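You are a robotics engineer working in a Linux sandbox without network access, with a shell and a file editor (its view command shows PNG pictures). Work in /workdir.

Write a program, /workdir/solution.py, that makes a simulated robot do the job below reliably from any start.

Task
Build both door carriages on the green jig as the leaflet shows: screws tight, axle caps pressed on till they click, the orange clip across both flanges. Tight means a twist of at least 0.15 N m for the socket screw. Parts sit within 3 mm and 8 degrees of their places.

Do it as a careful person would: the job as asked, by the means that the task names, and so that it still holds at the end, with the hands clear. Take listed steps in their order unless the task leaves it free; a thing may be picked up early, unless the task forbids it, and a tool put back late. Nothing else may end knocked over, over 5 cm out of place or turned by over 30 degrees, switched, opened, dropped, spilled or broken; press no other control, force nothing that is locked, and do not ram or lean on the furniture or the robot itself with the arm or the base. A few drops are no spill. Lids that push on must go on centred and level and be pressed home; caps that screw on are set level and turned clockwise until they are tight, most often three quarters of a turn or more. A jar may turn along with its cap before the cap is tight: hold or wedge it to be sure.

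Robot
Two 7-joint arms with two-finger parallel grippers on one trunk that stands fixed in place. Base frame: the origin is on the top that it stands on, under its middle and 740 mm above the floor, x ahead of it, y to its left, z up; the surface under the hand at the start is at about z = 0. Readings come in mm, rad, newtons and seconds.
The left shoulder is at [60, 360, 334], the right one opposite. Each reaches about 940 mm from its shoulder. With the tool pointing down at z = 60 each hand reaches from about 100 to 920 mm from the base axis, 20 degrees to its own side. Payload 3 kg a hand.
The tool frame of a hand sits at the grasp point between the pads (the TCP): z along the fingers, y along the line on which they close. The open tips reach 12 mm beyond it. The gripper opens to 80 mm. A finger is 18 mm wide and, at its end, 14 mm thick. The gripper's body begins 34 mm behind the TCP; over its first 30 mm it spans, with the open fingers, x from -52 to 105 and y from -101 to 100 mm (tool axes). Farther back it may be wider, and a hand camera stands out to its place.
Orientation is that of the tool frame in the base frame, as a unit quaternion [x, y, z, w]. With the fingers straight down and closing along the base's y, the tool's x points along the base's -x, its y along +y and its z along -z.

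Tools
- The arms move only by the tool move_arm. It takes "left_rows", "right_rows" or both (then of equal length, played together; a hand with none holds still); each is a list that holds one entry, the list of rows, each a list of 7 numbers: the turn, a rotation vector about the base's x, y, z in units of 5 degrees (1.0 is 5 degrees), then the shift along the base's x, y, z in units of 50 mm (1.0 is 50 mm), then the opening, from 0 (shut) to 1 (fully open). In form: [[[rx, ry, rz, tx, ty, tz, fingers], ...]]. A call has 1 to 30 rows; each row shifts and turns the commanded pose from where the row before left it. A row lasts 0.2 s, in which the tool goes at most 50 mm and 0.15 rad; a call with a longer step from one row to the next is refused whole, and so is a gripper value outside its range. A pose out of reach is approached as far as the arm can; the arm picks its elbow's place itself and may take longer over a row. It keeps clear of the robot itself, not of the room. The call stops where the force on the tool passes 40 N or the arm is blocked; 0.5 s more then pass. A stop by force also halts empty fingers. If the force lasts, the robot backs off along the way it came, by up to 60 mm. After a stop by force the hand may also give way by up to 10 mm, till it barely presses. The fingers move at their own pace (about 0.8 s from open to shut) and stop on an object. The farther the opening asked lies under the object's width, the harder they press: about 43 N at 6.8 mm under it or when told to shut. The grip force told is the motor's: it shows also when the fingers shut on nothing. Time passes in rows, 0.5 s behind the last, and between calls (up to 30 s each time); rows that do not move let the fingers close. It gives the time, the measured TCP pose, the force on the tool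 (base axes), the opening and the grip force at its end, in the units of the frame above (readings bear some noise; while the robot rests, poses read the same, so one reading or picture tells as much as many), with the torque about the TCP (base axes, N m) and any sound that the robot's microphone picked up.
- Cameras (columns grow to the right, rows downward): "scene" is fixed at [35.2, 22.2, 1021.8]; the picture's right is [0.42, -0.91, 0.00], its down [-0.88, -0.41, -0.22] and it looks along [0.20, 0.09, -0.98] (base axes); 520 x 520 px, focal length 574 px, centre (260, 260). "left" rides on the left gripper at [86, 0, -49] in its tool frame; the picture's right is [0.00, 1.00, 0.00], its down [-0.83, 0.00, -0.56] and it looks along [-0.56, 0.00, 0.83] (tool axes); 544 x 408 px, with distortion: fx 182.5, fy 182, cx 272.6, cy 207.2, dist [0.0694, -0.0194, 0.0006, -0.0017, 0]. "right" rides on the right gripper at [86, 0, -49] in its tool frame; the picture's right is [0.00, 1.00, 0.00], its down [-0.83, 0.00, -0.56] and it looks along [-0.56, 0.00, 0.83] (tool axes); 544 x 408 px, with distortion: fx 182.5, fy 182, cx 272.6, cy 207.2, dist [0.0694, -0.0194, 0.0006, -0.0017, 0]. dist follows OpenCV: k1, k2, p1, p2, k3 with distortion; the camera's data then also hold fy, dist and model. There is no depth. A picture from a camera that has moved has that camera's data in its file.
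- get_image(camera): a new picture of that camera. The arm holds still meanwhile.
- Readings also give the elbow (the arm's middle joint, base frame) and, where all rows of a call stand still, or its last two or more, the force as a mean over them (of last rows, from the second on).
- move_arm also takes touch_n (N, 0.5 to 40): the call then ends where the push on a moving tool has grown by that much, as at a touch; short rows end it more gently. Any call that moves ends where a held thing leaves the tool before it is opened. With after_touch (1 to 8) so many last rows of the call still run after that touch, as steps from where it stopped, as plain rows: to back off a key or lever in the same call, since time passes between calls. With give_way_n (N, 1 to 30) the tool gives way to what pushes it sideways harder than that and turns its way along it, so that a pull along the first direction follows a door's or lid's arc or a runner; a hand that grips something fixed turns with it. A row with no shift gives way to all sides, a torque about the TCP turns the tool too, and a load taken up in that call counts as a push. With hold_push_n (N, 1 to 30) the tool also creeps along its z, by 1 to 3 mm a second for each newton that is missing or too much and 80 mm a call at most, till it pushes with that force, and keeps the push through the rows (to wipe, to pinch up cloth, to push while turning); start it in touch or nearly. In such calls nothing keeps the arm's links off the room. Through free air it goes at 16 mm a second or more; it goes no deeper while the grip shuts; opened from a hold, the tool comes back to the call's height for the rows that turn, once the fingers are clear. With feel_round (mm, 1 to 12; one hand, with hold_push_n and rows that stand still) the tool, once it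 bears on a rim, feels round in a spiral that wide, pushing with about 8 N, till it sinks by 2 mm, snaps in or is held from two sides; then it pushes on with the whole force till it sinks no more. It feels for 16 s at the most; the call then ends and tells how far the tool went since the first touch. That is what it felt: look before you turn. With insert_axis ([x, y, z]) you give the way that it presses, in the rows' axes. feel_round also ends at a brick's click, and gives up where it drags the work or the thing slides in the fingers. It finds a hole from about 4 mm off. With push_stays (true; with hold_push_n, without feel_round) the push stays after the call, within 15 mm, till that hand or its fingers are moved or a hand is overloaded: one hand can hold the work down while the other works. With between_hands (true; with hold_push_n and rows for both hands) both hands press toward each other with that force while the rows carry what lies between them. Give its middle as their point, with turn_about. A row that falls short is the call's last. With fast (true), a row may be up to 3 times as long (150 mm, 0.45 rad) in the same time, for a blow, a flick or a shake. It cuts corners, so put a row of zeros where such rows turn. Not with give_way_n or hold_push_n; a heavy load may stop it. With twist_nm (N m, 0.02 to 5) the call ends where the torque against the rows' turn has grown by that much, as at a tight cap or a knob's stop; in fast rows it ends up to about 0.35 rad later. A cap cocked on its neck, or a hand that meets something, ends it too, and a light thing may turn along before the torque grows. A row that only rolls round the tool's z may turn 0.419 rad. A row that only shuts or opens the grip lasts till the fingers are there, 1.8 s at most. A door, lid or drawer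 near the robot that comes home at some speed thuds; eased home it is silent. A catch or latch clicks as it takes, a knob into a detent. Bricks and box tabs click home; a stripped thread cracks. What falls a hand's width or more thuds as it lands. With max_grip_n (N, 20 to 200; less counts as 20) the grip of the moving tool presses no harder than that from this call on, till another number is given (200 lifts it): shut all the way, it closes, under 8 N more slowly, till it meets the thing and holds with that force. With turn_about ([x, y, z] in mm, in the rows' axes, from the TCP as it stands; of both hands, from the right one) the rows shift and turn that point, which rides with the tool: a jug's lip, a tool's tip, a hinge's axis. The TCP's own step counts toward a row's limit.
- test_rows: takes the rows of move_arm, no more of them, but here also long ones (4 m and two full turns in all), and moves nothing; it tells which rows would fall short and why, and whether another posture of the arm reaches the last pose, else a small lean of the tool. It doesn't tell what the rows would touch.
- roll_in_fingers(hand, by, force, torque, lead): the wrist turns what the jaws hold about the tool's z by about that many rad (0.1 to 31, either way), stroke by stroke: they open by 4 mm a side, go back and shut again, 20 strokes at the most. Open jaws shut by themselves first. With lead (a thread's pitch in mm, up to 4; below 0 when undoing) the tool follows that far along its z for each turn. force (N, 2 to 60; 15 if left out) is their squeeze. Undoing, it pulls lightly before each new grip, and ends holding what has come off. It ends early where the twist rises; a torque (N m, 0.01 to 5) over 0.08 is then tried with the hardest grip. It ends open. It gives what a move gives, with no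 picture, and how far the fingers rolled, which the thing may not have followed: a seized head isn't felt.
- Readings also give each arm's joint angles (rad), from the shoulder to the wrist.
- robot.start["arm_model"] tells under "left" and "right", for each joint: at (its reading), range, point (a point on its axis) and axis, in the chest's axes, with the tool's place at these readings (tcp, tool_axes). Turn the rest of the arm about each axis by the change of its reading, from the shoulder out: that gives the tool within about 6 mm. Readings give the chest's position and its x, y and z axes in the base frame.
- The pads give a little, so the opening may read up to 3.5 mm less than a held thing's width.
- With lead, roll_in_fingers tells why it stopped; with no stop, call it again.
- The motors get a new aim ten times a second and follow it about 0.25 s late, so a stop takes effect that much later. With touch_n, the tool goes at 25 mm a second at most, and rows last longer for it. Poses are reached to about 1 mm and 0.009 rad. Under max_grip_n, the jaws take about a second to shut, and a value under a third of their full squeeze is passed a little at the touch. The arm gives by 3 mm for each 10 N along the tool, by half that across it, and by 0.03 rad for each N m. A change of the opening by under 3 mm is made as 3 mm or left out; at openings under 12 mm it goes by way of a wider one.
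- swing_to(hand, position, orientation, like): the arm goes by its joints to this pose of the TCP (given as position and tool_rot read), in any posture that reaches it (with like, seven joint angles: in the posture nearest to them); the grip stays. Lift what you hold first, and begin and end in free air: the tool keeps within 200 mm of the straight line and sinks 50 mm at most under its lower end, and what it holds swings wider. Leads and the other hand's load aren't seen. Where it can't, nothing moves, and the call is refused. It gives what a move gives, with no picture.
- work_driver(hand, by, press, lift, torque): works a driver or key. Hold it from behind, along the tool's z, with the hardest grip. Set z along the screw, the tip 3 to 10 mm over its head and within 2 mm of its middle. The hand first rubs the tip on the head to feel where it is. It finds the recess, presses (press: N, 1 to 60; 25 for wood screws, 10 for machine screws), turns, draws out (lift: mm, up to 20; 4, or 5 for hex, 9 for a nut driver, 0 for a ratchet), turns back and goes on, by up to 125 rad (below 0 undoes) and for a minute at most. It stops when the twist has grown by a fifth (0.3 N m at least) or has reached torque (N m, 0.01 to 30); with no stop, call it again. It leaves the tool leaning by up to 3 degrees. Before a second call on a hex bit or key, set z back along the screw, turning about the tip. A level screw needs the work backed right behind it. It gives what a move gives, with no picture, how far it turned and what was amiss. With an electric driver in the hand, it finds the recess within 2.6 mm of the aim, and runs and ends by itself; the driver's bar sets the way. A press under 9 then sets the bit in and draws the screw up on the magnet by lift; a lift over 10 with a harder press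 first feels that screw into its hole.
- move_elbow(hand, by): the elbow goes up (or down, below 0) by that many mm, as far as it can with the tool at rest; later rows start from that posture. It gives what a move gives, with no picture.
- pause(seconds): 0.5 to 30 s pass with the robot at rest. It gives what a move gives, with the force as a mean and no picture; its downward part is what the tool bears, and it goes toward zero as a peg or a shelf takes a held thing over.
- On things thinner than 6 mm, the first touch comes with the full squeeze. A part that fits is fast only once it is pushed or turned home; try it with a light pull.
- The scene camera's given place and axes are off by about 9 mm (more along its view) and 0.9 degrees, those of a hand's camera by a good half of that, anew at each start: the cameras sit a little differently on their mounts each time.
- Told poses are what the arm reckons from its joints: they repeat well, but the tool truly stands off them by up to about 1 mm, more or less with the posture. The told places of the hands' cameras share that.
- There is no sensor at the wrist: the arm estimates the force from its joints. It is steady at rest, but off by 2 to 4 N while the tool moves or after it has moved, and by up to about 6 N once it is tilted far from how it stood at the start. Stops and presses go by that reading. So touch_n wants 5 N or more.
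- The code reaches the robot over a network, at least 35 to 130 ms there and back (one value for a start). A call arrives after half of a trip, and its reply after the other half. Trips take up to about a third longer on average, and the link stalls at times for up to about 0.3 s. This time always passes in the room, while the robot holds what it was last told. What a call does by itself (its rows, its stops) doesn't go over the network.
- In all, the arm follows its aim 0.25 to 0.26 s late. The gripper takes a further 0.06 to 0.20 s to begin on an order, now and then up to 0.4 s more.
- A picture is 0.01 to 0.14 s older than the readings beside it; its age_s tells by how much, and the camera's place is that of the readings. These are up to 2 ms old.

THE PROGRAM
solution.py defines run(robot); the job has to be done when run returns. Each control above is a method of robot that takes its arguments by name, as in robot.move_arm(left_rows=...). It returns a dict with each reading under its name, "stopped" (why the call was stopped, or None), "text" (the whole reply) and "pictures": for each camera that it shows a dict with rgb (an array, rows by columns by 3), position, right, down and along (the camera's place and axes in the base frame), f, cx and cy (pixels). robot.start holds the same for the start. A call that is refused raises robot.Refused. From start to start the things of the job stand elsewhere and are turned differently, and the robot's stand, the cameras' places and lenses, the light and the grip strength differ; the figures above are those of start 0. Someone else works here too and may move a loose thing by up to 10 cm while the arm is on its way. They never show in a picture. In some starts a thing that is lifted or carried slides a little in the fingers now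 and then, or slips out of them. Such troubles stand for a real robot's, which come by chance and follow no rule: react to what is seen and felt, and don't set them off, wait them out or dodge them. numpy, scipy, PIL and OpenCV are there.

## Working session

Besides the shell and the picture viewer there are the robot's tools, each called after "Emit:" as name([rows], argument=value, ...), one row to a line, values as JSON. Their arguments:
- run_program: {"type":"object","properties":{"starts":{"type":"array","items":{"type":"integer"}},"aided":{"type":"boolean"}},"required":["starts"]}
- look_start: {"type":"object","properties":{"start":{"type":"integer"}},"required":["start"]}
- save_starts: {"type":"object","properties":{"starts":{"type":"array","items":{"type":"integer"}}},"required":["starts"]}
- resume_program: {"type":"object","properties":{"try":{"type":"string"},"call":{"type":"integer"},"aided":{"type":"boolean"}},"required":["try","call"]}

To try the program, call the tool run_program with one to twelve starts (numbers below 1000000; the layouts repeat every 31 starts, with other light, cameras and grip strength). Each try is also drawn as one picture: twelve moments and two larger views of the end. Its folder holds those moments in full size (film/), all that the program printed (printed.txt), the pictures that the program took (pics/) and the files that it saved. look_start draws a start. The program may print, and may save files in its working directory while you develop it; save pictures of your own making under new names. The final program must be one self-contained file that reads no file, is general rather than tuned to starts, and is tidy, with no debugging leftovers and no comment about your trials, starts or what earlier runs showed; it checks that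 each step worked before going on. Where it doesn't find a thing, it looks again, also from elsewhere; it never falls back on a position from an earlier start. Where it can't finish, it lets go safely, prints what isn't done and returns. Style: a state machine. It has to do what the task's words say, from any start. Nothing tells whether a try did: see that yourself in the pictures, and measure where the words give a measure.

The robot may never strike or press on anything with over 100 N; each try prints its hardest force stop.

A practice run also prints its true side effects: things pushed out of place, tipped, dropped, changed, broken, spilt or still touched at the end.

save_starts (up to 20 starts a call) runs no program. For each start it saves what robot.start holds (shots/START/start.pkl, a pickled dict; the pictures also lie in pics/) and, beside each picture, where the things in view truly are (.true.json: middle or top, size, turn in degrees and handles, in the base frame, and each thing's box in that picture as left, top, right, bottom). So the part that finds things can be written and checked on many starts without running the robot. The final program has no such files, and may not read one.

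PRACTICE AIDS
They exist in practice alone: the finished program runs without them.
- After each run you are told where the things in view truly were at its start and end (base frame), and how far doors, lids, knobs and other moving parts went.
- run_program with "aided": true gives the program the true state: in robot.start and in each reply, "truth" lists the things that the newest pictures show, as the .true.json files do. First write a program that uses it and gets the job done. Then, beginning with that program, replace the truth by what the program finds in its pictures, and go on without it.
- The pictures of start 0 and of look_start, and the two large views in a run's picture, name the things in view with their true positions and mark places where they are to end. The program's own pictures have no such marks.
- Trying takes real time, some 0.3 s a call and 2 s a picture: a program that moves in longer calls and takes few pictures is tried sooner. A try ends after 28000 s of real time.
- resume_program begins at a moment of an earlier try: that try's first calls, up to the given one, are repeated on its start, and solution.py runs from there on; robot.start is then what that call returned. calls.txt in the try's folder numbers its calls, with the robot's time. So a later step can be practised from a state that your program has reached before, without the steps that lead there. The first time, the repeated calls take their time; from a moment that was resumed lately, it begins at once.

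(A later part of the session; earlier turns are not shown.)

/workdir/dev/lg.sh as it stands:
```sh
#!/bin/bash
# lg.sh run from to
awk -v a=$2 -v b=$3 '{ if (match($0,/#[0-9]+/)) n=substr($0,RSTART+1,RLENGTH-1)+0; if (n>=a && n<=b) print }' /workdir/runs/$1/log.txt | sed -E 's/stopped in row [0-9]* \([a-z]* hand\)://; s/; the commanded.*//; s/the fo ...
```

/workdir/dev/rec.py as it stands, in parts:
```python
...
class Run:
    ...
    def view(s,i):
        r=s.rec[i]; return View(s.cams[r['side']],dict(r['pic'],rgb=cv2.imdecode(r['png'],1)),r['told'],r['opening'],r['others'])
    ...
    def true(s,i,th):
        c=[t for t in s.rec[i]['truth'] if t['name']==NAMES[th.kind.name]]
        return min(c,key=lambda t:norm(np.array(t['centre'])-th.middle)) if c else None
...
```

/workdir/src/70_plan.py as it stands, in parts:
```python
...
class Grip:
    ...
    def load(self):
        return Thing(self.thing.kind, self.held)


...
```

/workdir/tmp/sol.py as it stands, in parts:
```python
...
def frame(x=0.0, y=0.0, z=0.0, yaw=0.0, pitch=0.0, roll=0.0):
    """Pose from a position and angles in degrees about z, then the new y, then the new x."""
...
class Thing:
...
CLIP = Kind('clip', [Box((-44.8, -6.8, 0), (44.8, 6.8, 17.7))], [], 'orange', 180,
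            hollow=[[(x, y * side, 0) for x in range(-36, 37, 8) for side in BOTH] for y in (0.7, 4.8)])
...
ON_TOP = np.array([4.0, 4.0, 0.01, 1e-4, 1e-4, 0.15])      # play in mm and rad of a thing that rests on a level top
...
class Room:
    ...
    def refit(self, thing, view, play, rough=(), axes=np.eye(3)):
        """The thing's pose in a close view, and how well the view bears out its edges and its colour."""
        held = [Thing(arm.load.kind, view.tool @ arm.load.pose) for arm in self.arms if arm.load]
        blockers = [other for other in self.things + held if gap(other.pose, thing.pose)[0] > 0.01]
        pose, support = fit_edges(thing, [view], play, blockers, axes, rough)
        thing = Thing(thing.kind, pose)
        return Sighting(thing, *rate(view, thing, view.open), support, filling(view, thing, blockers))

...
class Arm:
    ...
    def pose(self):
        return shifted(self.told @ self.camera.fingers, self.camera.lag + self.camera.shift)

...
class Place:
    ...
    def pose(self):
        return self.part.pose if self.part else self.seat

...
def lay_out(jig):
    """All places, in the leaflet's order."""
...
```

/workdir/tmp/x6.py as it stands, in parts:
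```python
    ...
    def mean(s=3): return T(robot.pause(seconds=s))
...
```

```bash
cd /workdir; dev/lg.sh 045_start73 724 760; for r in runs/04[345]_start*; do echo $r; awk '/== FIT clip/{f=1} /== CHECK clip/{f=0} f' $r/log.txt | grep -v refit | grep -v look | sed -E 's/stopped in row [0-9]* \([a-z]* hand\)://; s/; the commanded.*//; s/the force on the tool changed by as much as was asked/TOUCH/; s/^ +/ /' | grep -E "touch_n|feel" | cut -c1-150; done
```

```text
 #724 997.4 l n=3  at [419.1,-271.8,38.3] F[-0.4,-0.6,-1.5] op 13.6  
== CARRY clip #724
 #725 1003.4 l n=25  at [285.9,-120,74.1] F[-0.5,-0.9,-0.5] op 13.6  
 #726 look l [120]
 refit clip ['STEADY'] moved [0,0,0.1] turn [0,0,0] sup 0.67 out 0.81 fill 1.00 -> [284.6,-119.9,66.4] -90.6 TRUE d=[1.4,-0.1,0.6] yaw=89.0 tilt=0
 refit clip ['SLID'] moved [0.1,0,0.5] turn [0,0,0] sup 0.73 out 0.78 fill 1.00 -> [284.6,-119.8,66.7] -90.6 TRUE d=[1.4,-0.2,0.3] yaw=89.0 tilt=0
 refit bracket ['SETTLED'] moved [-0.5,0.5,0] turn [0,0,0.2] sup 0.57 out 0.53 fill 0.65 -> [315.6,-44.8,31] -89.9 TRUE d=[1.4,-0.2,0] yaw=-90.0 tilt=0
 refit bracket ['SETTLED'] moved [-0.2,0.3,0] turn [0,0,-0.2] sup 0.75 out 0.39 fill 0.88 -> [315.3,-194.7,31] -89.9 TRUE d=[0.7,-0.3,0] yaw=-90.0 tilt=0
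 #727 1004.5 l n=2  at [285.2,-120.2,64.7] F[0,-0.6,-1.4] op 13.6  
== FIT clip #727
 #728 look l [121]
 refit clip ['STEADY'] moved [0.1,-0.1,0.2] turn [0,0,0] sup 0.64 out 0.79 fill 1.00 -> [284.1,-120.2,57.5] -90.6 TRUE d=[0.9,0.2,0.5] yaw=89.0 tilt=0
 refit clip ['SLID'] moved [0.1,0,0.5] turn [0,0,0] sup 0.72 out 0.76 fill 1.00 -> [284.1,-120.1,57.9] -90.6 TRUE d=[0.9,0.1,0.1] yaw=89.0 tilt=0
 refit bracket ['SETTLED'] moved [0.2,0.3,0] turn [0,0,0.1] sup 0.64 out 0.44 fill 0.49 -> [315.8,-44.5,31] -89.8 TRUE d=[1.2,-0.5,0] yaw=-90.0 tilt=0
 refit bracket ['SETTLED'] moved [0.6,-0.3,0] turn [0,0,0.1] sup 0.77 out 0.40 fill 0.73 -> [316,-195,31] -89.8 TRUE d=[0,0,0] yaw=-90.0 tilt=0
 #729 1005.6 l n=2  at [285.2,-120.2,63.8] F[0.7,-1.6,-1.8] op 13.6  
 #730 1006.6 l n=2  at [285.8,-120.4,65] F[0.7,-1.4,-1.3] op 13.6  
 #731 1008.3 l n=9 {'touch_n': 7} at [285.8,-120.4,58.5] F[0.2,-0.7,-0.4] op 13.6  [" TOUCH
 #732 look l [122]
 refit clip ['STEADY'] moved [0.1,-0.1,0.2] turn [0,0,0] sup 0.65 out 0.79 fill 1.00 -> [284.8,-120.4,51.2] -90.2 TRUE d=[1.2,-0.6,-0.2] yaw=90.0 tilt=0
 refit clip ['SLID'] moved [0.1,0,0.6] turn [0,0,0] sup 0.75 out 0.76 fill 1.00 -> [284.8,-120.3,51.6] -90.2 TRUE d=[1.2,-0.7,-0.6] yaw=90.0 tilt=0
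 #733 1025.2 l n=3 {'hold_push_n': 8,'feel_round': 4} at [284.4,-110.9,49.2] F[1.6,3.5,8.6] op 13.6  ['the left tool went since the first touch: [-1.6,9.1,-0.1]']
 #734 1026.0 l n=1 {'touch_n': 7} at [284.4,-111,49.1] F[0.7,2.2,10.2] op 13.6  
 #735 1027.4 l n=4 {'touch_n': 12} at [284.5,-111.2,49.1] F[-0.7,5.1,17.8] op 13.6  
 #736 1028.2 l n=1  at [284.5,-111.2,49.1] F[0.6,2.2,10] op 13.6  
 #737 1030.1 l n=1  at [284.5,-111.4,49.2] F[-0.1,1.3,-1.3] op 20.5  
 #738 1031.6 l n=5  at [283.5,-110,84.5] F[0.8,0.7,-0.9] op 20.5  
 #739 1032.6 l n=2  at [284.4,-111.4,89] F[0.2,0.1,-0.9] op 20.5  
== CHECK clip #739
 #740 look l [123]
 refit clip ['SETTLED'] moved [-0.8,1,0] turn [0,0,0] sup 0.56 out 0.72 fill 1.00 -> [283.6,-118.9,41.9] -90.2 TRUE d=[0.4,6.9,0.1] yaw=90.0 tilt=0
== CHOOSE clip #740
== REVIEW None #740
 #741 1034.6 l n=6  at [297.6,-79.3,107.8] F[-0.4,0,-0.9] op 79.7  
 #742 look l [124]
 refit bracket ['SETTLED'] moved [0,-0.2,0] turn [0,0,-0.3] sup 0.71 out 0.61 fill 0.78 -> [315.8,-44.7,31] -90.1 TRUE d=[0.2,-0.3,0] yaw=-90.0 tilt=0
 refit bracket ['SETTLED'] moved [-0.4,-0.1,0] turn [0,0,0.2] sup 0.66 out 0.61 fill 0.83 -> [315.6,-195.1,31] -89.6 TRUE d=[0.4,0.1,0] yaw=-90.0 tilt=0
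 refit block ['SETTLED'] moved [-0.4,0.4,0] turn [0,0,-0.1] sup 0.51 out 0.84 fill 1.00 -> [322.9,-45.2,33] -89.7 TRUE d=[1.1,0.2,0] yaw=-90.0 tilt=0
 refit block ['SETTLED'] moved [-0.9,1,0] turn [0,0,-0.1] sup 0.96 out 0.74 fill 0.98 -> [322.5,-194.8,33] -90.0 TRUE d=[0.5,0.8,0] yaw=-90.0 tilt=0
 refit screw ['SETTLED'] moved [-1.4,0.3,0] turn [0,0,0] sup 0.80 out 0.63 fill 0.67 -> [309.2,-44.4,31] -90.2 TRUE d=[0.8,-0.6,0] yaw=-24.0 tilt=0
 refit screw ['SETTLED'] moved [-0.2,0.6,0] turn [0,0,0] sup 0.82 out 0.17 fill 0.18 -> [309.1,-194.9,31] -90.1 TRUE d=[0.9,-0.1,0] yaw=-17.0 tilt=0
 refit wheel ['SETTLED'] moved [-0.1,0.7,0] turn [0,0,0] sup 0.72 out 02 fill 0.76 -> [331.7,-7.4,29.8] -89.8 TRUE d=[0.3,-0.6,0.2] yaw=-117.0 tilt=0
 refit wheel ['SETTLED'] moved [-0.5,0.2,0] turn [0,0,0] sup 0.66 out 04 fill 0.79 -> [331.3,-81.3,29.8] -89.6 TRUE d=[0.7,0.3,0.2] yaw=-71.0 tilt=0
 refit wheel ['SETTLED'] moved [0.2,-0.1,0] turn [0,0,0] sup 0.53 out 09 fill 0.90 -> [331.5,-158.5,29.8] -89.4 TRUE d=[0.5,0.5,0.2] yaw=167.0 tilt=0
 refit wheel ['SETTLED'] moved [0.1,-0.8,0] turn [0,0,0] sup 0.62 out 0.16 fill 0.90 -> [331.5,-232.4,29.8] -89.4 TRUE d=[0.5,1.4,0.2] yaw=58.0 tilt=0
 refit cap ['SETTLED'] moved [-0.3,-0.3,0] turn [0,0,0] sup 0.66 out 0.90 fill 1.00 -> [331.3,-8.1,42.1] -89.4 TRUE d=[0.7,0.1,0.9] yaw=-121.0 tilt=0
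 refit cap ['SETTLED'] moved [-0.6,-0.4,0] turn [0,0,0] sup 0.66 out 0.81 fill 0.99 -> [330.9,-81.4,42.1] -90.1 TRUE d=[1.1,-0.6,0.9] yaw=127.0 tilt=0
 refit cap ['SETTLED'] moved [-0.1,0.4,0] turn [0,0,0] sup 0.83 out 0.70 fill 0.94 -> [331,-156.9,42.1] -89.6 TRUE d=[1,-1.1,0.9] yaw=-150.0 tilt=0
 refit cap ['SETTLED'] moved [0.3,0.1,0] turn [0,0,0] sup 0.85 out 0.76 fill 0.96 -> [331.3,-231.1,42.1] -89.7 TRUE d=[0.7,-0.9,0.9] yaw=-92.0 tilt=0
 refit clip ['SETTLED'] moved [-0.2,0,0] turn [0,0,-0.1] sup 0.56 out 0.58 fill 0.65 -> [283.5,-118.8,41.9] -90.3 TRUE d=[0.5,6.8,0.1] yaw=90.0 tilt=0
== FINISH None #742
 #743 1039.7 l n=21  at [370.2,580.7,254.2] F[0.4,-0.8,-0.4] op 79.7  
 #744 1041.7 swing l n=0  at [347.3,600,257.5] F[1.3,0.9,-1.1] op 79.7  
 #745 1043.3 l n=5  at [245.1,655.1,269.9] F[-0.2,-0.3,-1] op 79.7  
runs/043_start17
 #712 1028.3 move_ l n=8 {'touch_n': 7} at [285.2, -135.5, 49.2] F[0.5, 0.0, 0.8] op 13.5  [" TOUCH
 #713 1029.9 move_ l n=5 {'touch_n': 12} at [285.1, -136.0, 49.0] F[-0.3, 3.5, 10.3] op 13.5  
runs/044_start33
 #762 1010.1 move_ r n=9 {'touch_n': 7} at [285.1, 96.1, 49.5] F[-0.8, 1.9, 2.6] op 13.5  [" TOUCH
 #763 1011.9 move_ r n=5 {'touch_n': 12} at [285.2, 96.2, 49.4] F[-0.8, 1.9, 2.7] op 13.5  [" TOUCH
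runs/044_start44
 #764 1043.7 move_ r n=9 {'touch_n': 7} at [284.5, -19.5, 49.0] F[-0.6, -0.2, 1.1] op 13.4  [" TOUCH
 #765 1045.6 move_ r n=5 {'touch_n': 12} at [284.5, -19.4, 48.9] F[0.7, 0.7, 1.4] op 13.4  [" TOUCH
runs/044_start45
 #841 1159.3 move_ r n=8 {'touch_n': 7} at [285.3, 80.6, 49.0] F[0.6, 1.3, -0.8] op 13.7  
 #842 1161.2 move_ r n=5 {'touch_n': 12} at [285.3, 80.5, 49.0] F[0.9, 0.9, -1.4] op 13.7  [" TOUCH
runs/044_start46
 #837 1148.3 move_ l n=9 {'touch_n': 7} at [285.2, -118.8, 50.6] F[-0.5, 0.1, 4.7] op 13.6  
 #838 1149.9 move_ l n=5 {'touch_n': 12} at [285.2, -119.0, 50.5] F[-1.0, 1.9, 12.9] op 13.6  
runs/044_start47
 #782 1098.8 move_ r n=9 {'touch_n': 7} at [285.0, -19.6, 49.1] F[-3.8, -1.2, 3.1] op 13.7  [" TOUCH
 #783 1100.5 move_ r n=4 {'touch_n': 12} at [285.1, -20.3, 49.2] F[-3.6, -1.3, 2.1] op 13.7  [" TOUCH
runs/044_start48
 #712 1005.7 move_ l n=9 {'touch_n': 7} at [284.9, -136.0, 49.6] F[-0.4, -0.7, 3.4] op 13.6  
 #713 1007.1 move_ l n=4 {'touch_n': 12} at [285.0, -136.2, 49.5] F[-2.1, 0.4, 13.4] op 13.6  
runs/044_start49
 #720 968.7 move_ l n=8 {'touch_n': 7} at [285.0, -119.0, 49.0] F[-1.9, -0.5, -0.7] op 13.6  
 #722 971.2 move_ l n=6 {'touch_n': 12} at [284.9, -119.6, 48.6] F[-2.3, 1.6, 7.8] op 13.6  
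runs/044_start51
 #787 1186.2 move_ r n=9 {'touch_n': 7} at [284.6, 81.0, 48.6] F[0.8, -0.6, 4.1] op 13.6  
 #788 1187.7 move_ r n=4 {'touch_n': 12} at [284.8, 81.4, 48.5] F[-0.4, -3.4, 12.7] op 13.6  
runs/045_start62
 #710 969.2 move_ r n=9 {'touch_n': 7} at [234.8, 79.5, 48.4] F[-1.0, 0.7, 2.8] op 13.6  
 #711 971.1 move_ r n=5 {'touch_n': 12} at [234.8, 79.5, 48.4] F[-0.9, -0.1, 2.1] op 13.6  [" TOUCH
runs/045_start63
 #686 943.9 move_ l n=9 {'touch_n': 7} at [285.6, -121.4, 49.3] F[-0.5, 0.7, 3.5] op 13.3  
 #687 945.2 move_ l n=4 {'touch_n': 12} at [285.6, -121.5, 49.2] F[-1.7, 3.7, 12.1] op 13.3  
runs/045_start65
 #710 974.7 move_ l n=9 {'touch_n': 7} at [234.9, -21.5, 48.7] F[-0.6, 1.0, 1.6] op 13.3  [" TOUCH
 #711 976.4 move_ l n=4 {'touch_n': 12} at [235.1, -21.6, 48.7] F[-0.1, 0.7, 3.2] op 13.3  [" TOUCH
runs/045_start66
 #663 900.7 move_ l n=8 {'touch_n': 7} at [284.9, 80.1, 48.9] F[-2.0, -1.3, 4.9] op 13.3  
 #664 902.4 move_ l n=5 {'touch_n': 12} at [285.1, 80.0, 48.9] F[-1.0, 0.1, 0.2] op 13.3  [" TOUCH
runs/045_start67
 #696 944.5 move_ l n=9 {'touch_n': 7} at [285.8, 30.1, 48.6] F[1.8, 0.9, 0.1] op 13.3  [" TOUCH
 #697 946.1 move_ l n=4 {'touch_n': 12} at [285.9, 30.0, 48.7] F[-0.7, 0.1, -0.3] op 13.3  [" TOUCH
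runs/045_start68
 #692 931.4 move_ l n=9 {'touch_n': 7} at [284.4, 179.5, 48.9] F[-0.5, -2.4, 0.3] op 13.4  [" TOUCH
 #693 932.8 move_ l n=4 {'touch_n': 12} at [284.5, 179.3, 48.9] F[-1.0, -1.8, 0.5] op 13.4  [" TOUCH
runs/045_start69
 #758 1077.2 move_ r n=9 {'touch_n': 7} at [285.1, 179.9, 48.7] F[0.2, -0.6, 5.2] op 13.4  
 #759 1078.8 move_ r n=4 {'touch_n': 12} at [285.1, 180.7, 48.4] F[0.4, -0.1, 12.1] op 13.4  
runs/045_start70
 #637 850.5 move_ l n=8 {'touch_n': 7} at [284.6, 80.3, 58.4] F[-0.1, -2.2, 1.6] op 13.5  [" TOUCH
 #639 853.2 move_ l n=3 {'hold_push_n': 8, 'feel_round': 4} at [284.5, 80.3, 48.7] F[-0.3, 0.5, 1.1] op 13.5  ['the left tool went since the first tou
 #640 854.0 move_ l n=1 {'touch_n': 7} at [284.5, 80.4, 48.6] F[-0.9, 1.5, 4.8] op 13.5  
 #641 855.6 move_ l n=5 {'touch_n': 12} at [284.6, 80.4, 48.6] F[-1.4, -0.2, 3.4] op 13.5  [" TOUCH
runs/045_start71
 #753 1124.1 move_ r n=8 {'touch_n': 7} at [285.8, 130.5, 49.6] F[0.0, -0.3, 0.2] op 13.4  
 #754 1126.0 move_ r n=5 {'touch_n': 12} at [286.0, 131.0, 49.6] F[-0.8, -0.2, 0.8] op 13.4  [" TOUCH
runs/045_start72
 #735 1028.0 move_ l n=9 {'touch_n': 7} at [285.2, -6.0, 50.3] F[1.1, -0.8, 4.5] op 13.5  
 #737 1030.9 move_ l n=7 {'touch_n': 12} at [285.1, -5.8, 49.4] F[1.2, -0.3, 0.4] op 13.5  [" TOUCH
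runs/045_start73
 #731 1008.3 move_ l n=9 {'touch_n': 7} at [285.8, -120.4, 58.5] F[0.2, -0.7, -0.4] op 13.6  [" TOUCH
 #733 1025.2 move_ l n=3 {'hold_push_n': 8, 'feel_round': 4} at [284.4, -110.9, 49.2] F[1.6, 3.5, 8.6] op 13.6  ['the left tool went since the first t
 #734 1026.0 move_ l n=1 {'touch_n': 7} at [284.4, -111.0, 49.1] F[0.7, 2.2, 10.2] op 13.6  
 #735 1027.4 move_ l n=4 {'touch_n': 12} at [284.5, -111.2, 49.1] F[-0.7, 5.1, 17.8] op 13.6  
runs/045_start82
 #757 1041.8 move_ r n=8 {'touch_n': 7} at [284.3, 81.7, 50.3] F[-2.5, 2.6, 1.6] op 13.6  
 #758 1043.6 move_ r n=5 {'touch_n': 12} at [284.2, 81.5, 50.3] F[-2.3, 2.0, 0.4] op 13.6  [" TOUCH
```

```bash
cd /workdir; cat dev/sol.py | head -20; cat > tmp/t_clip.py <<'E'
import sys; sys.path.insert(0,'/workdir/dev')
from rec import *
import os
from multiprocessing import Pool
def one(name):
    R=Run(name); out=[]
    for i,r in enumerate(R.rec):
        if (r['state']=='CHECK' and r['place']=='clip') or r['state']=='REVIEW':
            room,arms=R.room(i); v=R.view(i)
            pl=lay_out(room.jig); f=dict(r['fitted'])
            for p in pl:
                if p.name in f: p.part=Thing(p.kind,f[p.name])
            room.fitted=[p.part for p in pl[:-1] if p.part]
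            th=Thing(CLIP,pl[-1].seat); t=R.true(i,th)
            if t is None: continue
            line=f"{name} {i} {r['state'][:3]} true {np.array(t['centre'])-th.middle}"
            for off in (0,5,-5,10):
                s=Thing(CLIP,th.pose@frame(x=off))
                seen=room.refit(s,v,ON_TOP,rough=(16,8,4))
                line+=f" | {off}: {(np.array(t['centre'])-seen.thing.middle)[:2]} s{seen.support:.2f}"
            out.append(line)
    return out
names=[os.path.basename(p) for p in sorted(glob.glob('/workdir/runs/04[345]_start*'))]
with Pool(8) as p:
    for o in p.map(one,names):
        for l in o: print(l)
E
python tmp/t_clip.py
```

```text
043_start17 118 CHE true [-0.2 -1.7  0.2] | 0: [ 0.3 -1. ] s0.83 | 5: [ 0.3 -1. ] s0.83 | -5: [ 0.3 -1. ] s0.82 | 10: [ 0.3 -1. ] s0.83
043_start17 119 REV true [-0.2 -1.7  0.2] | 0: [ 0.1 -1.2] s0.73 | 5: [ 0.1 -1.2] s0.72 | -5: [ 0.1 -1.2] s0.73 | 10: [ 0.1 -1.1] s0.72
044_start33 130 CHE true [0.  0.8 0.1] | 0: [-0.1  0.5] s0.84 | 5: [-0.1  0.5] s0.83 | -5: [-0.1  0.5] s0.84 | 10: [-0.1  0.6] s0.84
044_start33 131 REV true [0.  0.8 0.1] | 0: [-0.2  0.3] s0.88 | 5: [-0.2  0.3] s0.88 | -5: [-0.2  0.3] s0.88 | 10: [-0.2  0.3] s0.88
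044_start33 132 REV true [0.  0.8 0.1] | 0: [-0.2  0.9] s0.70 | 5: [-0.2  0.9] s0.70 | -5: [-0.2  0.9] s0.70 | 10: [-0.2  1. ] s0.70
044_start44 127 CHE true [0.1 0.4 0.2] | 0: [-0.3  0.5] s0.91 | 5: [-0.3  0.5] s0.91 | -5: [-0.3  0.4] s0.92 | 10: [-0.3  0.5] s0.91
044_start44 128 REV true [0.1 0.4 0.2] | 0: [0.  0.2] s0.93 | 5: [0.  0.2] s0.93 | -5: [0.  0.2] s0.93 | 10: [0.  0.3] s0.92
044_start44 129 REV true [0.1 0.4 0.2] | 0: [-0. -0.] s0.75 | 5: [-0. -0.] s0.75 | -5: [-0.  -0.1] s0.75 | 10: [-0. -0.] s0.75
044_start45 146 CHE true [0.8 2.2 0.2] | 0: [0.2 1.5] s0.88 | 5: [0.2 1.5] s0.88 | -5: [0.2 1.4] s0.87 | 10: [0.2 1.5] s0.88
044_start45 147 REV true [0.8 2.2 0.2] | 0: [0.3 1.4] s0.87 | 5: [0.4 1.4] s0.87 | -5: [0.4 1.3] s0.87 | 10: [0.4 1.4] s0.87
044_start46 144 CHE true [1.1 0.8 0.2] | 0: [1.2 0.5] s0.83 | 5: [1.2 0.5] s0.84 | -5: [1.2 0.4] s0.83 | 10: [1.2 0.5] s0.83
044_start46 145 REV true [1.1 0.8 0.2] | 0: [1.2 0.5] s0.75 | 5: [1.2 0.6] s0.75 | -5: [1.2 0.5] s0.74 | 10: [1.2 0.6] s0.74
044_start47 133 CHE true [-0.5 -0.7  0.2] | 0: [-0.8 -0.8] s0.81 | 5: [-0.8 -0.7] s0.81 | -5: [-0.8 -0.9] s0.81 | 10: [-0.8 -0.7] s0.81
044_start47 134 REV true [-0.5 -0.7  0.2] | 0: [-0.8 -1. ] s0.79 | 5: [-0.8 -0.9] s0.79 | -5: [-0.8 -1. ] s0.79 | 10: [-0.8 -0.9] s0.79
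044_start48 120 CHE true [ 0.4 -0.4  0.2] | 0: [ 0.4 -0.1] s0.87 | 5: [ 0.4 -0.1] s0.87 | -5: [ 0.4 -0.1] s0.87 | 10: [ 0.4 -0. ] s0.86
044_start48 121 REV true [ 0.4 -0.4  0.2] | 0: [ 0.3 -0.1] s0.82 | 5: [ 0.3 -0. ] s0.82 | -5: [ 0.3 -0.1] s0.81 | 10: [ 0.3 -0. ] s0.82
044_start49 122 CHE true [0.9 0.7 0.2] | 0: [0.5 0.9] s0.82 | 5: [0.5 0.9] s0.82 | -5: [0.5 0.9] s0.82 | 10: [0.5 1. ] s0.82
044_start49 123 REV true [0.9 0.7 0.2] | 0: [0.3 0.9] s0.89 | 5: [0.4 0.9] s0.90 | -5: [0.3 0.8] s0.88 | 10: [0.4 1. ] s0.89
044_start51 132 CHE true [-0.1  0.1  0.2] | 0: [ 0.1 -0.3] s0.69 | 5: [ 0.1 -0.3] s0.70 | -5: [ 0.1 -0.4] s0.70 | 10: [ 0.1 -0.3] s0.69
044_start51 133 REV true [-0.1  0.1  0.2] | 0: [ 0.  -0.5] s0.86 | 5: [ 0.  -0.5] s0.85 | -5: [ 0.  -0.5] s0.85 | 10: [ 0.  -0.5] s0.85
044_start51 134 REV true [-0.1  0.1  0.2] | 0: [ 0.1 -0.6] s0.47 | 5: [ 0.1 -0.4] s0.47 | -5: [ 0.1 -0.7] s0.47 | 10: [ 0.1 -0.3] s0.46
045_start62 116 CHE true [0.2 0.9 0.2] | 0: [0.2 0.5] s0.85 | 5: [0.2 0.6] s0.85 | -5: [0.2 0.5] s0.86 | 10: [0.2 0.6] s0.86
045_start62 117 REV true [0.2 0.9 0.2] | 0: [-0.2  0.3] s0.82 | 5: [-0.2  0.3] s0.83 | -5: [-0.2  0.3] s0.83 | 10: [-0.2  0.4] s0.83
045_start63 115 CHE true [ 1.  -1.5  0.1] | 0: [0.5 0.3] s0.75 | 5: [0.5 0.5] s0.75 | -5: [0.5 0.1] s0.75 | 10: [0.5 0.5] s0.75
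045_start63 116 REV true [ 1.  -1.5  0.1] | 0: [0.7 0.5] s0.83 | 5: [0.7 0.5] s0.82 | -5: [0.7 0.5] s0.83 | 10: [0.7 0.6] s0.82
045_start65 116 CHE true [ 0.5 -0.6  0.1] | 0: [ 0.3 -0.2] s0.78 | 5: [ 0.3 -0.2] s0.80 | -5: [ 0.3 -0.2] s0.78 | 10: [ 0.3 -0.1] s0.79
045_start65 117 REV true [ 0.5 -0.6  0.1] | 0: [ 0.3 -0.4] s0.80 | 5: [ 0.3 -0.3] s0.80 | -5: [ 0.3 -0.4] s0.81 | 10: [ 0.3 -0.3] s0.78
045_start66 113 CHE true [ 1.1 -0.8  0.2] | 0: [ 0.6 -0.5] s0.86 | 5: [ 0.6 -0.5] s0.86 | -5: [ 0.6 -0.5] s0.86 | 10: [ 0.6 -0.5] s0.86
045_start66 114 REV true [ 1.1 -0.8  0.2] | 0: [ 0.4 -0.4] s0.84 | 5: [ 0.4 -0.3] s0.84 | -5: [ 0.4 -0.4] s0.84 | 10: [ 0.4 -0.3] s0.83
045_start67 121 CHE true [0.3 0.5 0.1] | 0: [-0.1  0.6] s0.88 | 5: [-0.1  0.6] s0.88 | -5: [-0.1  0.5] s0.88 | 10: [-0.1  0.6] s0.88
045_start67 122 REV true [0.3 0.5 0.1] | 0: [0.  0.8] s0.87 | 5: [0.  0.9] s0.87 | -5: [0.  0.8] s0.87 | 10: [0.  0.9] s0.87
045_start68 116 CHE true [ 0.2 -0.7  0.2] | 0: [-0.  -0.6] s0.91 | 5: [-0.  -0.6] s0.92 | -5: [-0.  -0.7] s0.91 | 10: [-0.  -0.6] s0.91
045_start68 117 REV true [ 0.2 -0.7  0.2] | 0: [-0.4 -0.6] s0.71 | 5: [-0.4 -0.6] s0.71 | -5: [-0.4 -0.6] s0.72 | 10: [-0.3 -0.6] s0.74
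045_start68 118 REV true [ 0.2 -0.7  0.2] | 0: [-0.4 -0.7] s0.76 | 5: [-0.4 -0.6] s0.74 | -5: [-0.4 -0.7] s0.75 | 10: [-0.4 -0.6] s0.72
045_start69 130 CHE true [ 0.6 -0.   0.2] | 0: [ 0.3 -0.6] s0.81 | 5: [ 0.3 -0.6] s0.83 | -5: [ 0.3 -0.6] s0.82 | 10: [ 0.3 -0.6] s0.81
045_start69 131 REV true [ 0.6 -0.   0.2] | 0: [ 0.5 -0.7] s0.60 | 5: [ 0.5 -0.6] s0.60 | -5: [ 0.5 -0.8] s0.60 | 10: [ 0.5 -0.6] s0.61
045_start70 108 CHE true [ 0.4 -2.7  0.2] | 0: [ 0.2 -2.5] s0.85 | 5: [ 0.2 -2.5] s0.85 | -5: [ 0.2 -2.5] s0.85 | 10: [ 0.2 -2.4] s0.85
045_start70 109 REV true [ 0.4 -2.7  0.2] | 0: [ 0.3 -1.8] s0.86 | 5: [ 0.3 -1.8] s0.86 | -5: [ 0.3 -1.9] s0.85 | 10: [ 0.3 -1.8] s0.85
045_start71 124 CHE true [-0.1 -1.2  0.1] | 0: [ 0.1 -1. ] s0.80 | 5: [ 0.1 -1. ] s0.79 | -5: [ 0.1 -1. ] s0.79 | 10: [ 0.1 -1. ] s0.79
045_start71 125 REV true [-0.1 -1.2  0.1] | 0: [ 0.3 -0.6] s0.89 | 5: [ 0.3 -0.5] s0.89 | -5: [ 0.3 -0.6] s0.88 | 10: [ 0.3 -0.5] s0.88
045_start72 124 CHE true [-0.4  0.1  0.1] | 0: [-0.6  0.1] s0.88 | 5: [-0.6  0.2] s0.89 | -5: [-0.6  0.1] s0.88 | 10: [-0.6  0.2] s0.89
045_start72 125 REV true [-0.4  0.1  0.1] | 0: [-0.6  0.6] s0.90 | 5: [-0.6  0.6] s0.89 | -5: [-0.6  0.6] s0.90 | 10: [-0.6  0.6] s0.88
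045_start73 123 CHE true [-0.4  7.8  0.1] | 0: [ 0.3 -0.3] s0.78 | 5: [ 0.3 -0.3] s0.78 | -5: [ 0.3 -0.4] s0.77 | 10: [ 0.3 -0.2] s0.77
045_start73 124 REV true [-0.4  7.8  0.1] | 0: [ 0.5 -0. ] s0.79 | 5: [0.5 0. ] s0.80 | -5: [ 0.5 -0. ] s0.79 | 10: [0.6 6.4] s0.56
045_start82 125 CHE true [0.  0.5 0.2] | 0: [0.4 0.3] s0.85 | 5: [0.4 0.4] s0.85 | -5: [0.4 0.3] s0.85 | 10: [0.4 0.4] s0.85
045_start82 126 REV true [0.  0.5 0.2] | 0: [0.2 0.7] s0.92 | 5: [0.2 0.7] s0.92 | -5: [0.2 0.7] s0.92 | 10: [0.2 0.8] s0.92
045_start82 127 REV true [0.  0.5 0.2] | 0: [0.6 0.3] s0.75 | 5: [0.6 0.3] s0.75 | -5: [0.6 0.2] s0.75 | 10: [0.6 0.3] s0.75cat: dev/sol.py: No such file or directory
```

```bash
cd /workdir; cat > tmp/t_end.py <<'E'
import pickle,glob,os,numpy as np,sys
np.set_printoptions(suppress=True,precision=1,linewidth=200)
for p in sorted(glob.glob(f'/workdir/runs/{sys.argv[1]}_start*')):
    d=pickle.load(open(p+'/rec.pkl','rb')); rec=d['rec']
    last={}
    for r in rec:
        if r['state']=='REVIEW' or (r['state']=='CHECK' and r['place']=='clip'):
            for n in ('roller bracket','pair clip','jig'):
                c=[np.array(t['centre']) for t in r['truth'] if t['name']==n]
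                if len(c)>=len(last.get(n,[])): last[n]=c
    b=np.array(last['roller bracket']); c=last['pair clip'][0]; f=dict(rec[-1]['fitted'])
    print(os.path.basename(p),'jig',last['jig'] and last['jig'][0],'br',b[:,:2].ravel(),'clip-mid',c-b.mean(0),'est br',[f[k][:2,3] for k in ('left bracket','right bracket')], 'jig est', rec[-1]['jig'][:2,3])
E
python tmp/t_end.py '04[345]'
```

```text
043_start17 jig [] br [ 316.  -45.  316. -195.] clip-mid [-32.  -1.  11.] est br [array([315.5, -44.5]), array([ 316.1, -194. ])] jig est [ 315.6 -119.3]
044_start33 jig [] br [316. 155. 317.   5.] clip-mid [-31.5   0.   11. ] est br [array([316.1, 154.3]), array([316.8,   4.3])] jig est [315.8  79.5]
044_start44 jig [] br [316.  55. 316. -95.] clip-mid [-31.   0.  11.] est br [array([316.4,  54.3]), array([316.7, -95.5])] jig est [315.5 -20.1]
044_start45 jig [] br [316.   5. 317. 155.] clip-mid [-31.5   1.   11. ] est br [array([315.9, 153.8]), array([316. ,   4.4])] jig est [313.9  79.6]
044_start46 jig [] br [ 316.  -45.  317. -195.] clip-mid [-31.5   1.   11. ] est br [array([315.3, -45. ]), array([ 315.9, -194.3])] jig est [ 314.6 -120.7]
044_start47 jig [] br [316.  55. 316. -95.] clip-mid [-31.   0.  11.] est br [array([316.8,  56.1]), array([317. , -94.8])] jig est [316.3 -19.5]
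044_start48 jig [] br [ 317.  -45.  316. -195.] clip-mid [-31.5   0.   11. ] est br [array([316.4, -45. ]), array([ 316. , -194.3])] jig est [ 315.7 -120.4]
044_start49 jig [] br [ 316. -194.  317.  -45.] clip-mid [-31.5   0.5  11. ] est br [array([316.1, -44.9]), array([ 315.7, -194.2])] jig est [ 314.9 -121. ]
044_start51 jig [] br [316.   5. 316. 155.] clip-mid [-31.   1.  11.] est br [array([317. , 155.5]), array([316.4,   6.2])] jig est [316.1  81.2]
045_start62 jig [] br [266. 155. 267.   5.] clip-mid [-31.5   0.   11. ] est br [array([266.3, 154.2]), array([266.8,   4.5])] jig est [266.   78.8]
045_start63 jig [] br [ 317. -195.  317.  -45.] clip-mid [-32.  -1.  11.] est br [array([315.6, -44.1]), array([ 315.7, -194.6])] jig est [ 314.6 -119.2]
045_start65 jig [] br [266. -95. 266.  55.] clip-mid [-31.   0.  11.] est br [array([266. ,  55.7]), array([266.4, -94.4])] jig est [265.  -19.7]
045_start66 jig [] br [317. 155. 316.   5.] clip-mid [-31.5  -1.   11. ] est br [array([315.9, 154.7]), array([315.1,   4.8])] jig est [314.6  80.7]
045_start67 jig [] br [317. 105. 317. -45.] clip-mid [-32.   0.  11.] est br [array([316.1, 104.8]), array([316.6, -45.3])] jig est [315.3  29.9]
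045_start68 jig [] br [316. 255. 316. 105.] clip-mid [-31.   0.  11.] est br [array([316.5, 255.7]), array([316.4, 106.1])] jig est [316.  179.3]
045_start69 jig [] br [317. 105. 317. 255.] clip-mid [-32.   0.  11.] est br [array([315.7, 255. ]), array([316.1, 105.5])] jig est [314.6 180. ]
045_start70 jig [] br [316.   5. 317. 155.] clip-mid [-31.5  -1.   11. ] est br [array([316.4, 156.3]), array([315.7,   7.4])] jig est [314.4  80.8]
045_start71 jig [] br [316. 205. 317.  55.] clip-mid [-31.5   0.   11. ] est br [array([316.3, 206.5]), array([316.4,  56.2])] jig est [315.5 130.1]
045_start72 jig [] br [316. -95. 317.  55.] clip-mid [-31.5   0.   11. ] est br [array([317.4,  54.7]), array([316.4, -95.1])] jig est [316.4 -20.3]
045_start73 jig [] br [ 316. -195.  316.  -45.] clip-mid [-32.   8.  11.] est br [array([315.8, -44.5]), array([ 316., -195.])] jig est [ 314.9 -120.6]
045_start82 jig [] br [317.   5. 316. 155.] clip-mid [-31.5   0.   11. ] est br [array([316.4, 154.4]), array([316.5,   4.8])] jig est [316.2  79.9]
```

```bash
cd /workdir; dev/lg.sh 045_start70 625 650;  dev/lg.sh 044_start45 832 848
```

```text
 #625 837.3 l n=3  at [413.9,127.4,40.4] F[-1.5,0.2,0.8] op 28.8  
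 #626 838.2 l n=2  at [414.9,127.4,39.3] F[-1.7,-0.2,-0.3] op 28.8  
 #627 839.2 l n=2  at [414.4,127.5,40.6] F[-1.2,-0.1,0.4] op 28.8  
 #628 841.2 l n=7 {'touch_n': 9} at [414,127.2,15.6] F[-0.3,-0.2,2.4] op 28.8  
 #629 842.3 l n=1  at [414,127.2,15.6] F[-0.4,-0.3,2.6] op 13.5  
 #630 look l [104]
 refit clip ['GRIPPED'] moved [-0.2,0.4,0] turn [0,0,-0.4] sup 0.71 out 0.79 fill 1.00 -> [414,128.5,8.8] 92.5 TRUE d=[0,-2.5,0.2] yaw=92.0 tilt=0
 #631 843.6 l n=3  at [413.9,127.2,37.8] F[0.2,0.3,-1] op 13.5  
== CARRY clip #631
 #632 846.7 l n=11  at [285,79.4,73.4] F[0.8,0.4,2] op 13.5  
 #633 look l [105]
 refit clip ['STEADY'] moved [0.4,0.1,-0.1] turn [0,0,-0.1] sup 0.79 out 0.76 fill 1.00 -> [284.9,80.7,66.4] 92.1 TRUE d=[0.1,-2.7,0.6] yaw=92.0 tilt=0
 refit clip ['SLID'] moved [0.4,0,-0.2] turn [0,0,-0.1] sup 0.80 out 0.75 fill 1.00 -> [284.9,80.7,66.2] 92.1 TRUE d=[0.1,-2.7,0.8] yaw=92.0 tilt=0
 refit bracket ['SETTLED'] moved [0.4,0.4,0] turn [0,0,0.5] sup 0.36 out 0.53 fill 0.51 -> [316.3,155.8,31] -90.2 TRUE d=[0.7,-0.8,0] yaw=-90.0 tilt=0
 refit bracket ['SETTLED'] moved [-0.9,1,0] turn [0,0,0.3] sup 0.84 out 0.37 fill 0.99 -> [315.9,7.2,31] -90.2 TRUE d=[0.1,-2.2,0] yaw=-90.0 tilt=0
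 #634 847.8 l n=2  at [284.7,80.6,63.9] F[0.8,-0.7,1] op 13.5  
== FIT clip #634
 #635 look l [106]
 refit clip ['STEADY'] moved [0.4,0,-0.1] turn [0,0,-0.1] sup 0.75 out 0.77 fill 1.00 -> [284.8,82.1,57.1] 89.7 TRUE d=[0.2,-2.1,-0.1] yaw=90.0 tilt=0
 refit clip ['SLID'] moved [0.4,0,-0.2] turn [0,0,-0.1] sup 0.82 out 0.73 fill 1.00 -> [284.8,82,57] 89.7 TRUE d=[0.2,-2,0] yaw=90.0 tilt=0
 refit bracket ['SETTLED'] moved [0.1,0.6,0] turn [0,0,0.6] sup 0.38 out 0.53 fill 0.57 -> [316.4,156.3,31] -89.7 TRUE d=[0.6,-1.3,0] yaw=-90.0 tilt=0
 refit bracket ['SETTLED'] moved [-0.2,0.1,0] turn [0,0,0.2] sup 0.81 out 0.38 fill 0.76 -> [315.7,7.4,31] -90.0 TRUE d=[0.3,-2.4,0] yaw=-90.0 tilt=0
 #636 848.9 l n=2  at [284.7,80.7,63.5] F[0.7,-1.1,1.3] op 13.5  
 #637 850.5 l n=8 {'touch_n': 7} at [284.6,80.3,58.4] F[-0.1,-2.2,1.6] op 13.5  [" TOUCH
 #638 look l [107]
 refit clip ['STEADY'] moved [0.4,0,-0.1] turn [0,0,-0.1] sup 0.80 out 0.79 fill 1.00 -> [285.1,81.4,51.2] 88.8 TRUE d=[-0.1,-2.4,0.8] yaw=89.0 tilt=0
 refit clip ['SLID'] moved [0.4,-0.1,-0.2] turn [0,0,-0.1] sup 0.82 out 0.79 fill 1.00 -> [285.1,81.4,51.1] 88.7 TRUE d=[-0.1,-2.4,0.9] yaw=89.0 tilt=0
 #639 853.2 l n=3 {'hold_push_n': 8,'feel_round': 4} at [284.5,80.3,48.7] F[-0.3,0.5,1.1] op 13.5  ['the left tool went since the first touch: [-0.2,0.1,-9.4]',' it sank and bears again,or is held fro
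 #640 854.0 l n=1 {'touch_n': 7} at [284.5,80.4,48.6] F[-0.9,1.5,4.8] op 13.5  
 #641 855.6 l n=5 {'touch_n': 12} at [284.6,80.4,48.6] F[-1.4,-0.2,3.4] op 13.5  [" TOUCH
 #642 857.0 l n=1  at [284.6,80.2,48.6] F[-0.6,-0.2,-0.1] op 20.5  
 #643 858.6 l n=5  at [284.5,80.7,88.3] F[0.1,-0.2,-0.7] op 20.5  
== CHECK clip #643
 #644 look l [108]
 refit clip ['SETTLED'] moved [0.2,-0.2,0] turn [0,0,0] sup 0.85 out 0.79 fill 1.00 -> [284.8,81.5,41.8] -91.0 TRUE d=[0.2,-2.5,0.2] yaw=89.0 tilt=0
== CHOOSE clip #644
== REVIEW None #644
 #645 860.2 l n=4  at [316.6,115.2,108.5] F[-1,1.4,0] op 79.9  
 #646 look l [109]
 refit bracket ['SETTLED'] moved [0,0.5,0] turn [0,0,-0.2] sup 0.73 out 0.61 fill 0.75 -> [316.4,156.8,31] -89.9 TRUE d=[0.6,-1.8,0] yaw=-90.0 tilt=0
 refit bracket ['SETTLED'] moved [0.1,-0.6,0] turn [0,0,0.2] sup 0.76 out 0.47 fill 0.75 -> [315.7,6.7,31] -89.8 TRUE d=[0.3,-1.7,0] yaw=-90.0 tilt=0
 refit block ['SETTLED'] moved [0.3,1.1,0] turn [0,0,0.4] sup 0.66 out 0.83 fill 0.99 -> [323.5,156.9,33] -90.2 TRUE d=[0.5,-1.9,0] yaw=-90.0 tilt=0
 refit block ['SETTLED'] moved [0,0.1,0] turn [0,0,0.5] sup 0.76 out 0.75 fill 0.94 -> [322.4,7.4,33] -89.9 TRUE d=[0.6,-2.4,0] yaw=-90.0 tilt=0
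 refit screw ['SETTLED'] moved [-0.7,-0.4,0] turn [0,0,0] sup 0.43 out 0.61 fill 0.71 -> [309.8,154.8,31] -90.3 TRUE d=[0.2,0.2,0] yaw=-3.0 tilt=0
 refit screw ['SETTLED'] moved [-0.5,1.1,0] turn [0,0,0] sup 0.87 out 0.32 fill 0.60 -> [309.4,7.1,31] -89.6 TRUE d=[0.6,-2.1,0] yaw=-2.0 tilt=0
 refit wheel ['SETTLED'] moved [0.2,1.4,0] turn [0,0,-0.1] sup 0.75 out 03 fill 0.75 -> [331.8,194.2,29.8] -90.8 TRUE d=[0.2,-1.2,0.2] yaw=-154.0 tilt=0
 refit wheel ['SETTLED'] moved [0.9,1.1,0] turn [0,0,0] sup 0.74 out 0.12 fill 0.79 -> [332.4,120.2,29.8] -90.7 TRUE d=[0.6,-2.2,0.2] yaw=94.0 tilt=0
 refit wheel ['SETTLED'] moved [-0.5,-0.5,0] turn [0,0,0] sup 0.64 out 0.06 fill 0.77 -> [331.7,43.1,29.8] -90.6 TRUE d=[0.3,-2.1,0.2] yaw=114.0 tilt=0
 refit wheel ['SETTLED'] moved [0.5,0.4,0] turn [0,0,0] sup 0.64 out 0.34 fill 0.75 -> [331.4,-31.2,29.8] -90.6 TRUE d=[0.6,-1.8,0.2] yaw=-171.0 tilt=0
 refit cap ['SETTLED'] moved [0.7,1.2,0] turn [0,0,0] sup 0.44 out 0.70 fill 0.97 -> [332.5,192.7,42.1] -90.7 TRUE d=[-0.5,-0.7,0.9] yaw=85.0 tilt=0
 refit cap ['SETTLED'] moved [0.6,-0.2,0] turn [0,0,0] sup 0.46 out 0.69 fill 0.82 -> [332.2,118.6,42.1] -90.8 TRUE d=[-0.2,-0.6,0.9] yaw=-54.0 tilt=0
 refit cap ['SETTLED'] moved [-1,-0.1,0] turn [0,0,0] sup 0.81 out 0.80 fill 1.00 -> [331.1,44.6,42.1] -90.6 TRUE d=[0.9,-2.6,0.9] yaw=-36.0 tilt=0
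 refit cap ['SETTLED'] moved [-0.4,0.8,0] turn [0,0,0] sup 0.76 out 0.82 fill 1.00 -> [331.1,-28.6,42.1] -90.5 TRUE d=[0.9,-3.4,0.9] yaw=-76.0 tilt=0
 refit clip ['SETTLED'] moved [-0.1,-0.6,0] turn [0,0,-0.1] sup 0.85 out 0.42 fill 0.65 -> [284.7,80.8,41.8] -91.1 TRUE d=[0.3,-1.8,0.2] yaw=89.0 tilt=0
== FINISH None #646
 #647 865.8 l n=23  at [245.1,654.4,269.8] F[1.8,-1.6,0.8] op 79.9  
 #648 867.4 swing l n=0  at [245.2,654.4,269.7] F[-0.1,-0.6,0.7] op 79.9  
 #832 look r [143]
 refit clip ['GRIPPED'] moved [-0.4,-0.5,0] turn [0,0,0.6] sup 0.75 out 0.55 fill 0.67 -> [216.5,-71.3,8.8] 68.4 TRUE d=[0.5,1.3,0.2] yaw=69.0 tilt=0
 #833 1149.0 r n=3  at [216.3,-70.3,38.1] F[1.1,0.8,-3] op 13.7  
== CARRY clip #833
 #834 1152.6 r n=13  at [285.5,79.6,73.7] F[0.6,1.5,0.2] op 13.7  
 #835 look r [144]
 refit clip ['STEADY'] moved [0.1,0,0.1] turn [0,0,0] sup 0.80 out 0.72 fill 0.99 -> [284.7,78.5,66.6] 90.0 TRUE d=[1.3,1.5,0.4] yaw=90.0 tilt=0
 refit clip ['SLID'] moved [0.1,0,0.2] turn [0,0,0] sup 0.82 out 0.72 fill 0.99 -> [284.7,78.5,66.7] 90.0 TRUE d=[1.3,1.5,0.3] yaw=90.0 tilt=0
 refit bracket ['SETTLED'] moved [-0.2,0.4,0] turn [0,0,0.6] sup 0.59 out 0.50 fill 0.60 -> [315.7,4,31] -89.4 TRUE d=[0.3,1,0] yaw=-90.0 tilt=0
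 refit bracket ['SETTLED'] moved [0,-0.5,0] turn [0,0,0] sup 0.79 out 0.24 fill 0.87 -> [315.5,153.7,31] -89.8 TRUE d=[1.5,1.3,0] yaw=-90.0 tilt=0
 #836 1153.8 r n=2  at [284.5,80.3,63.8] F[1.5,1,0.3] op 13.7  
 #837 1154.8 r n=2  at [284.5,80.4,63.8] F[1.3,0.6,-0.3] op 13.7  
 #838 1155.9 r n=2  at [284.5,79.1,64] F[0.6,0.7,-0.8] op 13.7  
== FIT clip #838
 #839 look r [145]
 refit clip ['STEADY'] moved [0.1,0,0.1] turn [0,0,0] sup 0.78 out 0.67 fill 1.00 -> [284.3,78,56.8] 89.5 TRUE d=[0.7,1,0.2] yaw=89.0 tilt=0
 refit clip ['SLID'] moved [0.1,-0.1,0.2] turn [0,0,0] sup 0.79 out 0.71 fill 1.00 -> [284.3,78,56.9] 89.5 TRUE d=[0.7,1,0.1] yaw=89.0 tilt=0
 refit bracket ['SETTLED'] moved [0.4,0.4,0] turn [0,0,0.2] sup 0.55 out 0.51 fill 0.65 -> [316,4.4,31] -89.2 TRUE d=[0,0.6,0] yaw=-90.0 tilt=0
 refit bracket ['SETTLED'] moved [0.4,0.1,0] turn [0,0,0] sup 0.72 out 0.32 fill 0.61 -> [315.9,153.8,31] -89.8 TRUE d=[1.1,1.2,0] yaw=-90.0 tilt=0
 #840 1157.1 r n=2  at [284.9,79.8,63.7] F[1.1,0.6,-1] op 13.7  
 #841 1159.3 r n=8 {'touch_n': 7} at [285.3,80.6,49] F[0.6,1.3,-0.8] op 13.7  
 #842 1161.2 r n=5 {'touch_n': 12} at [285.3,80.5,49] F[0.9,0.9,-1.4] op 13.7  [" TOUCH
 #843 1162.3 r n=1  at [285.3,80.5,48.9] F[1,0.5,-2.2] op 20.5  
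 #844 1164.1 r n=6  at [284.9,80.3,88.9] F[1,0.9,-0.9] op 20.5  
== CHECK clip #844
 #845 look r [146]
 refit clip ['SETTLED'] moved [0.5,0.7,0] turn [0,0,0] sup 0.85 out 0.78 fill 1.00 -> [284.8,79.5,41.8] -90.6 TRUE d=[0.2,1.5,0.2] yaw=89.0 tilt=0
== CHOOSE clip #845
== REVIEW None #845
 #846 1167.0 r n=10  at [282.4,174.6,107.5] F[3,1.7,0.2] op 79.9  
 #847 look r [147]
 refit bracket ['SETTLED'] moved [0,0.3,0] turn [0,0,0.1] sup 0.69 out 0.62 fill 0.70 -> [316,154.1,31] -89.7 TRUE d=[1,0.9,0] yaw=-90.0 tilt=0
 refit bracket ['SETTLED'] moved [-0.2,0,0] turn [0,0,-0.5] sup 0.71 out 0.47 fill 0.74 -> [315.8,4.3,31] -89.6 TRUE d=[0.2,0.7,0] yaw=-90.0 tilt=0
 refit block ['SETTLED'] moved [-0.3,-0.2,0] turn [0,0,1] sup 0.71 out 0.84 fill 0.99 -> [323,154.3,33] -88.9 TRUE d=[1,0.7,0] yaw=-89.0 tilt=0
 refit block ['SETTLED'] moved [1.1,1.3,0] turn [0,0,0.7] sup 0.69 out 0.84 fill 0.96 -> [323,4.6,33] -89.4 TRUE d=[1,0.4,0] yaw=-89.0 tilt=0
 refit screw ['SETTLED'] moved [-0.7,-0.5,0] turn [0,0,0] sup 0.90 out 0.43 fill 0.22 -> [309.5,154.1,31] -89.7 TRUE d=[0.5,0.9,0] yaw=-3.0 tilt=0
 refit screw ['SETTLED'] moved [-0.3,0.5,0] turn [0,0,0] sup 0.83 out 0.35 fill 0.46 -> [309.3,4.4,31] -89.9 TRUE d=[0.7,0.6,0] yaw=-33.0 tilt=0
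 refit wheel ['SETTLED'] moved [-0.3,0.6,0] turn [0,0,0] sup 0.58 out -0.11 fill 0.80 -> [331.2,191.6,29.8] -90.6 TRUE d=[0.8,0.4,0.2] yaw=-39.0 tilt=0
 refit wheel ['SETTLED'] moved [1.3,1.1,0] turn [0,0,0] sup 0.72 out -0.11 fill 0.82 -> [332.4,117.3,29.8] -90.6 TRUE d=[0.6,0.7,0.2] yaw=-72.0 tilt=0
 refit wheel ['SETTLED'] moved [0,0,0] turn [0,0,0] sup 0.56 out 03 fill 0.78 -> [331.2,41.5,29.8] -90.3 TRUE d=[0.8,1.5,0.2] yaw=-66.0 tilt=0
 refit wheel ['SETTLED'] moved [-0.2,-0.7,0] turn [0,0,0] sup 0.55 out 0.26 fill 0.79 -> [331.1,-34,29.8] -90.0 TRUE d=[0.9,2,0.2] yaw=61.0 tilt=0
 refit cap ['SETTLED'] moved [0.5,0,0] turn [0,0,0] sup 0.69 out 0.87 fill 1.00 -> [331.4,190.9,42.1] -90.6 TRUE d=[0.6,1.1,0.9] yaw=-6.0 tilt=0
 refit cap ['SETTLED'] moved [0.4,1,0] turn [0,0,0] sup 0.60 out 0.90 fill 1.00 -> [332,117.5,42.1] -89.8 TRUE d=[0,0.5,0.9] yaw=24.0 tilt=0
 refit cap ['SETTLED'] moved [0.1,0.1,0] turn [0,0,0] sup 0.54 out 0.89 fill 1.00 -> [331.2,41.8,42.1] -89.9 TRUE d=[0.8,0.2,0.9] yaw=40.0 tilt=0
 refit cap ['SETTLED'] moved [0.1,1.6,0] turn [0,0,0] sup 0.51 out 0.87 fill 1.00 -> [331.3,-31.8,42.1] -90.0 TRUE d=[0.7,-0.2,0.9] yaw=-137.0 tilt=0
 refit clip ['SETTLED'] moved [-0.1,0.1,0] turn [0,0,0] sup 0.88 out 0.83 fill 1.00 -> [284.6,79.6,41.8] -90.6 TRUE d=[0.4,1.4,0.2] yaw=89.0 tilt=0
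== FINISH None #847
 #848 1173.4 r n=27  at [360.6,-603.5,264.3] F[1.6,1.1,0.5] op 79.9  
```

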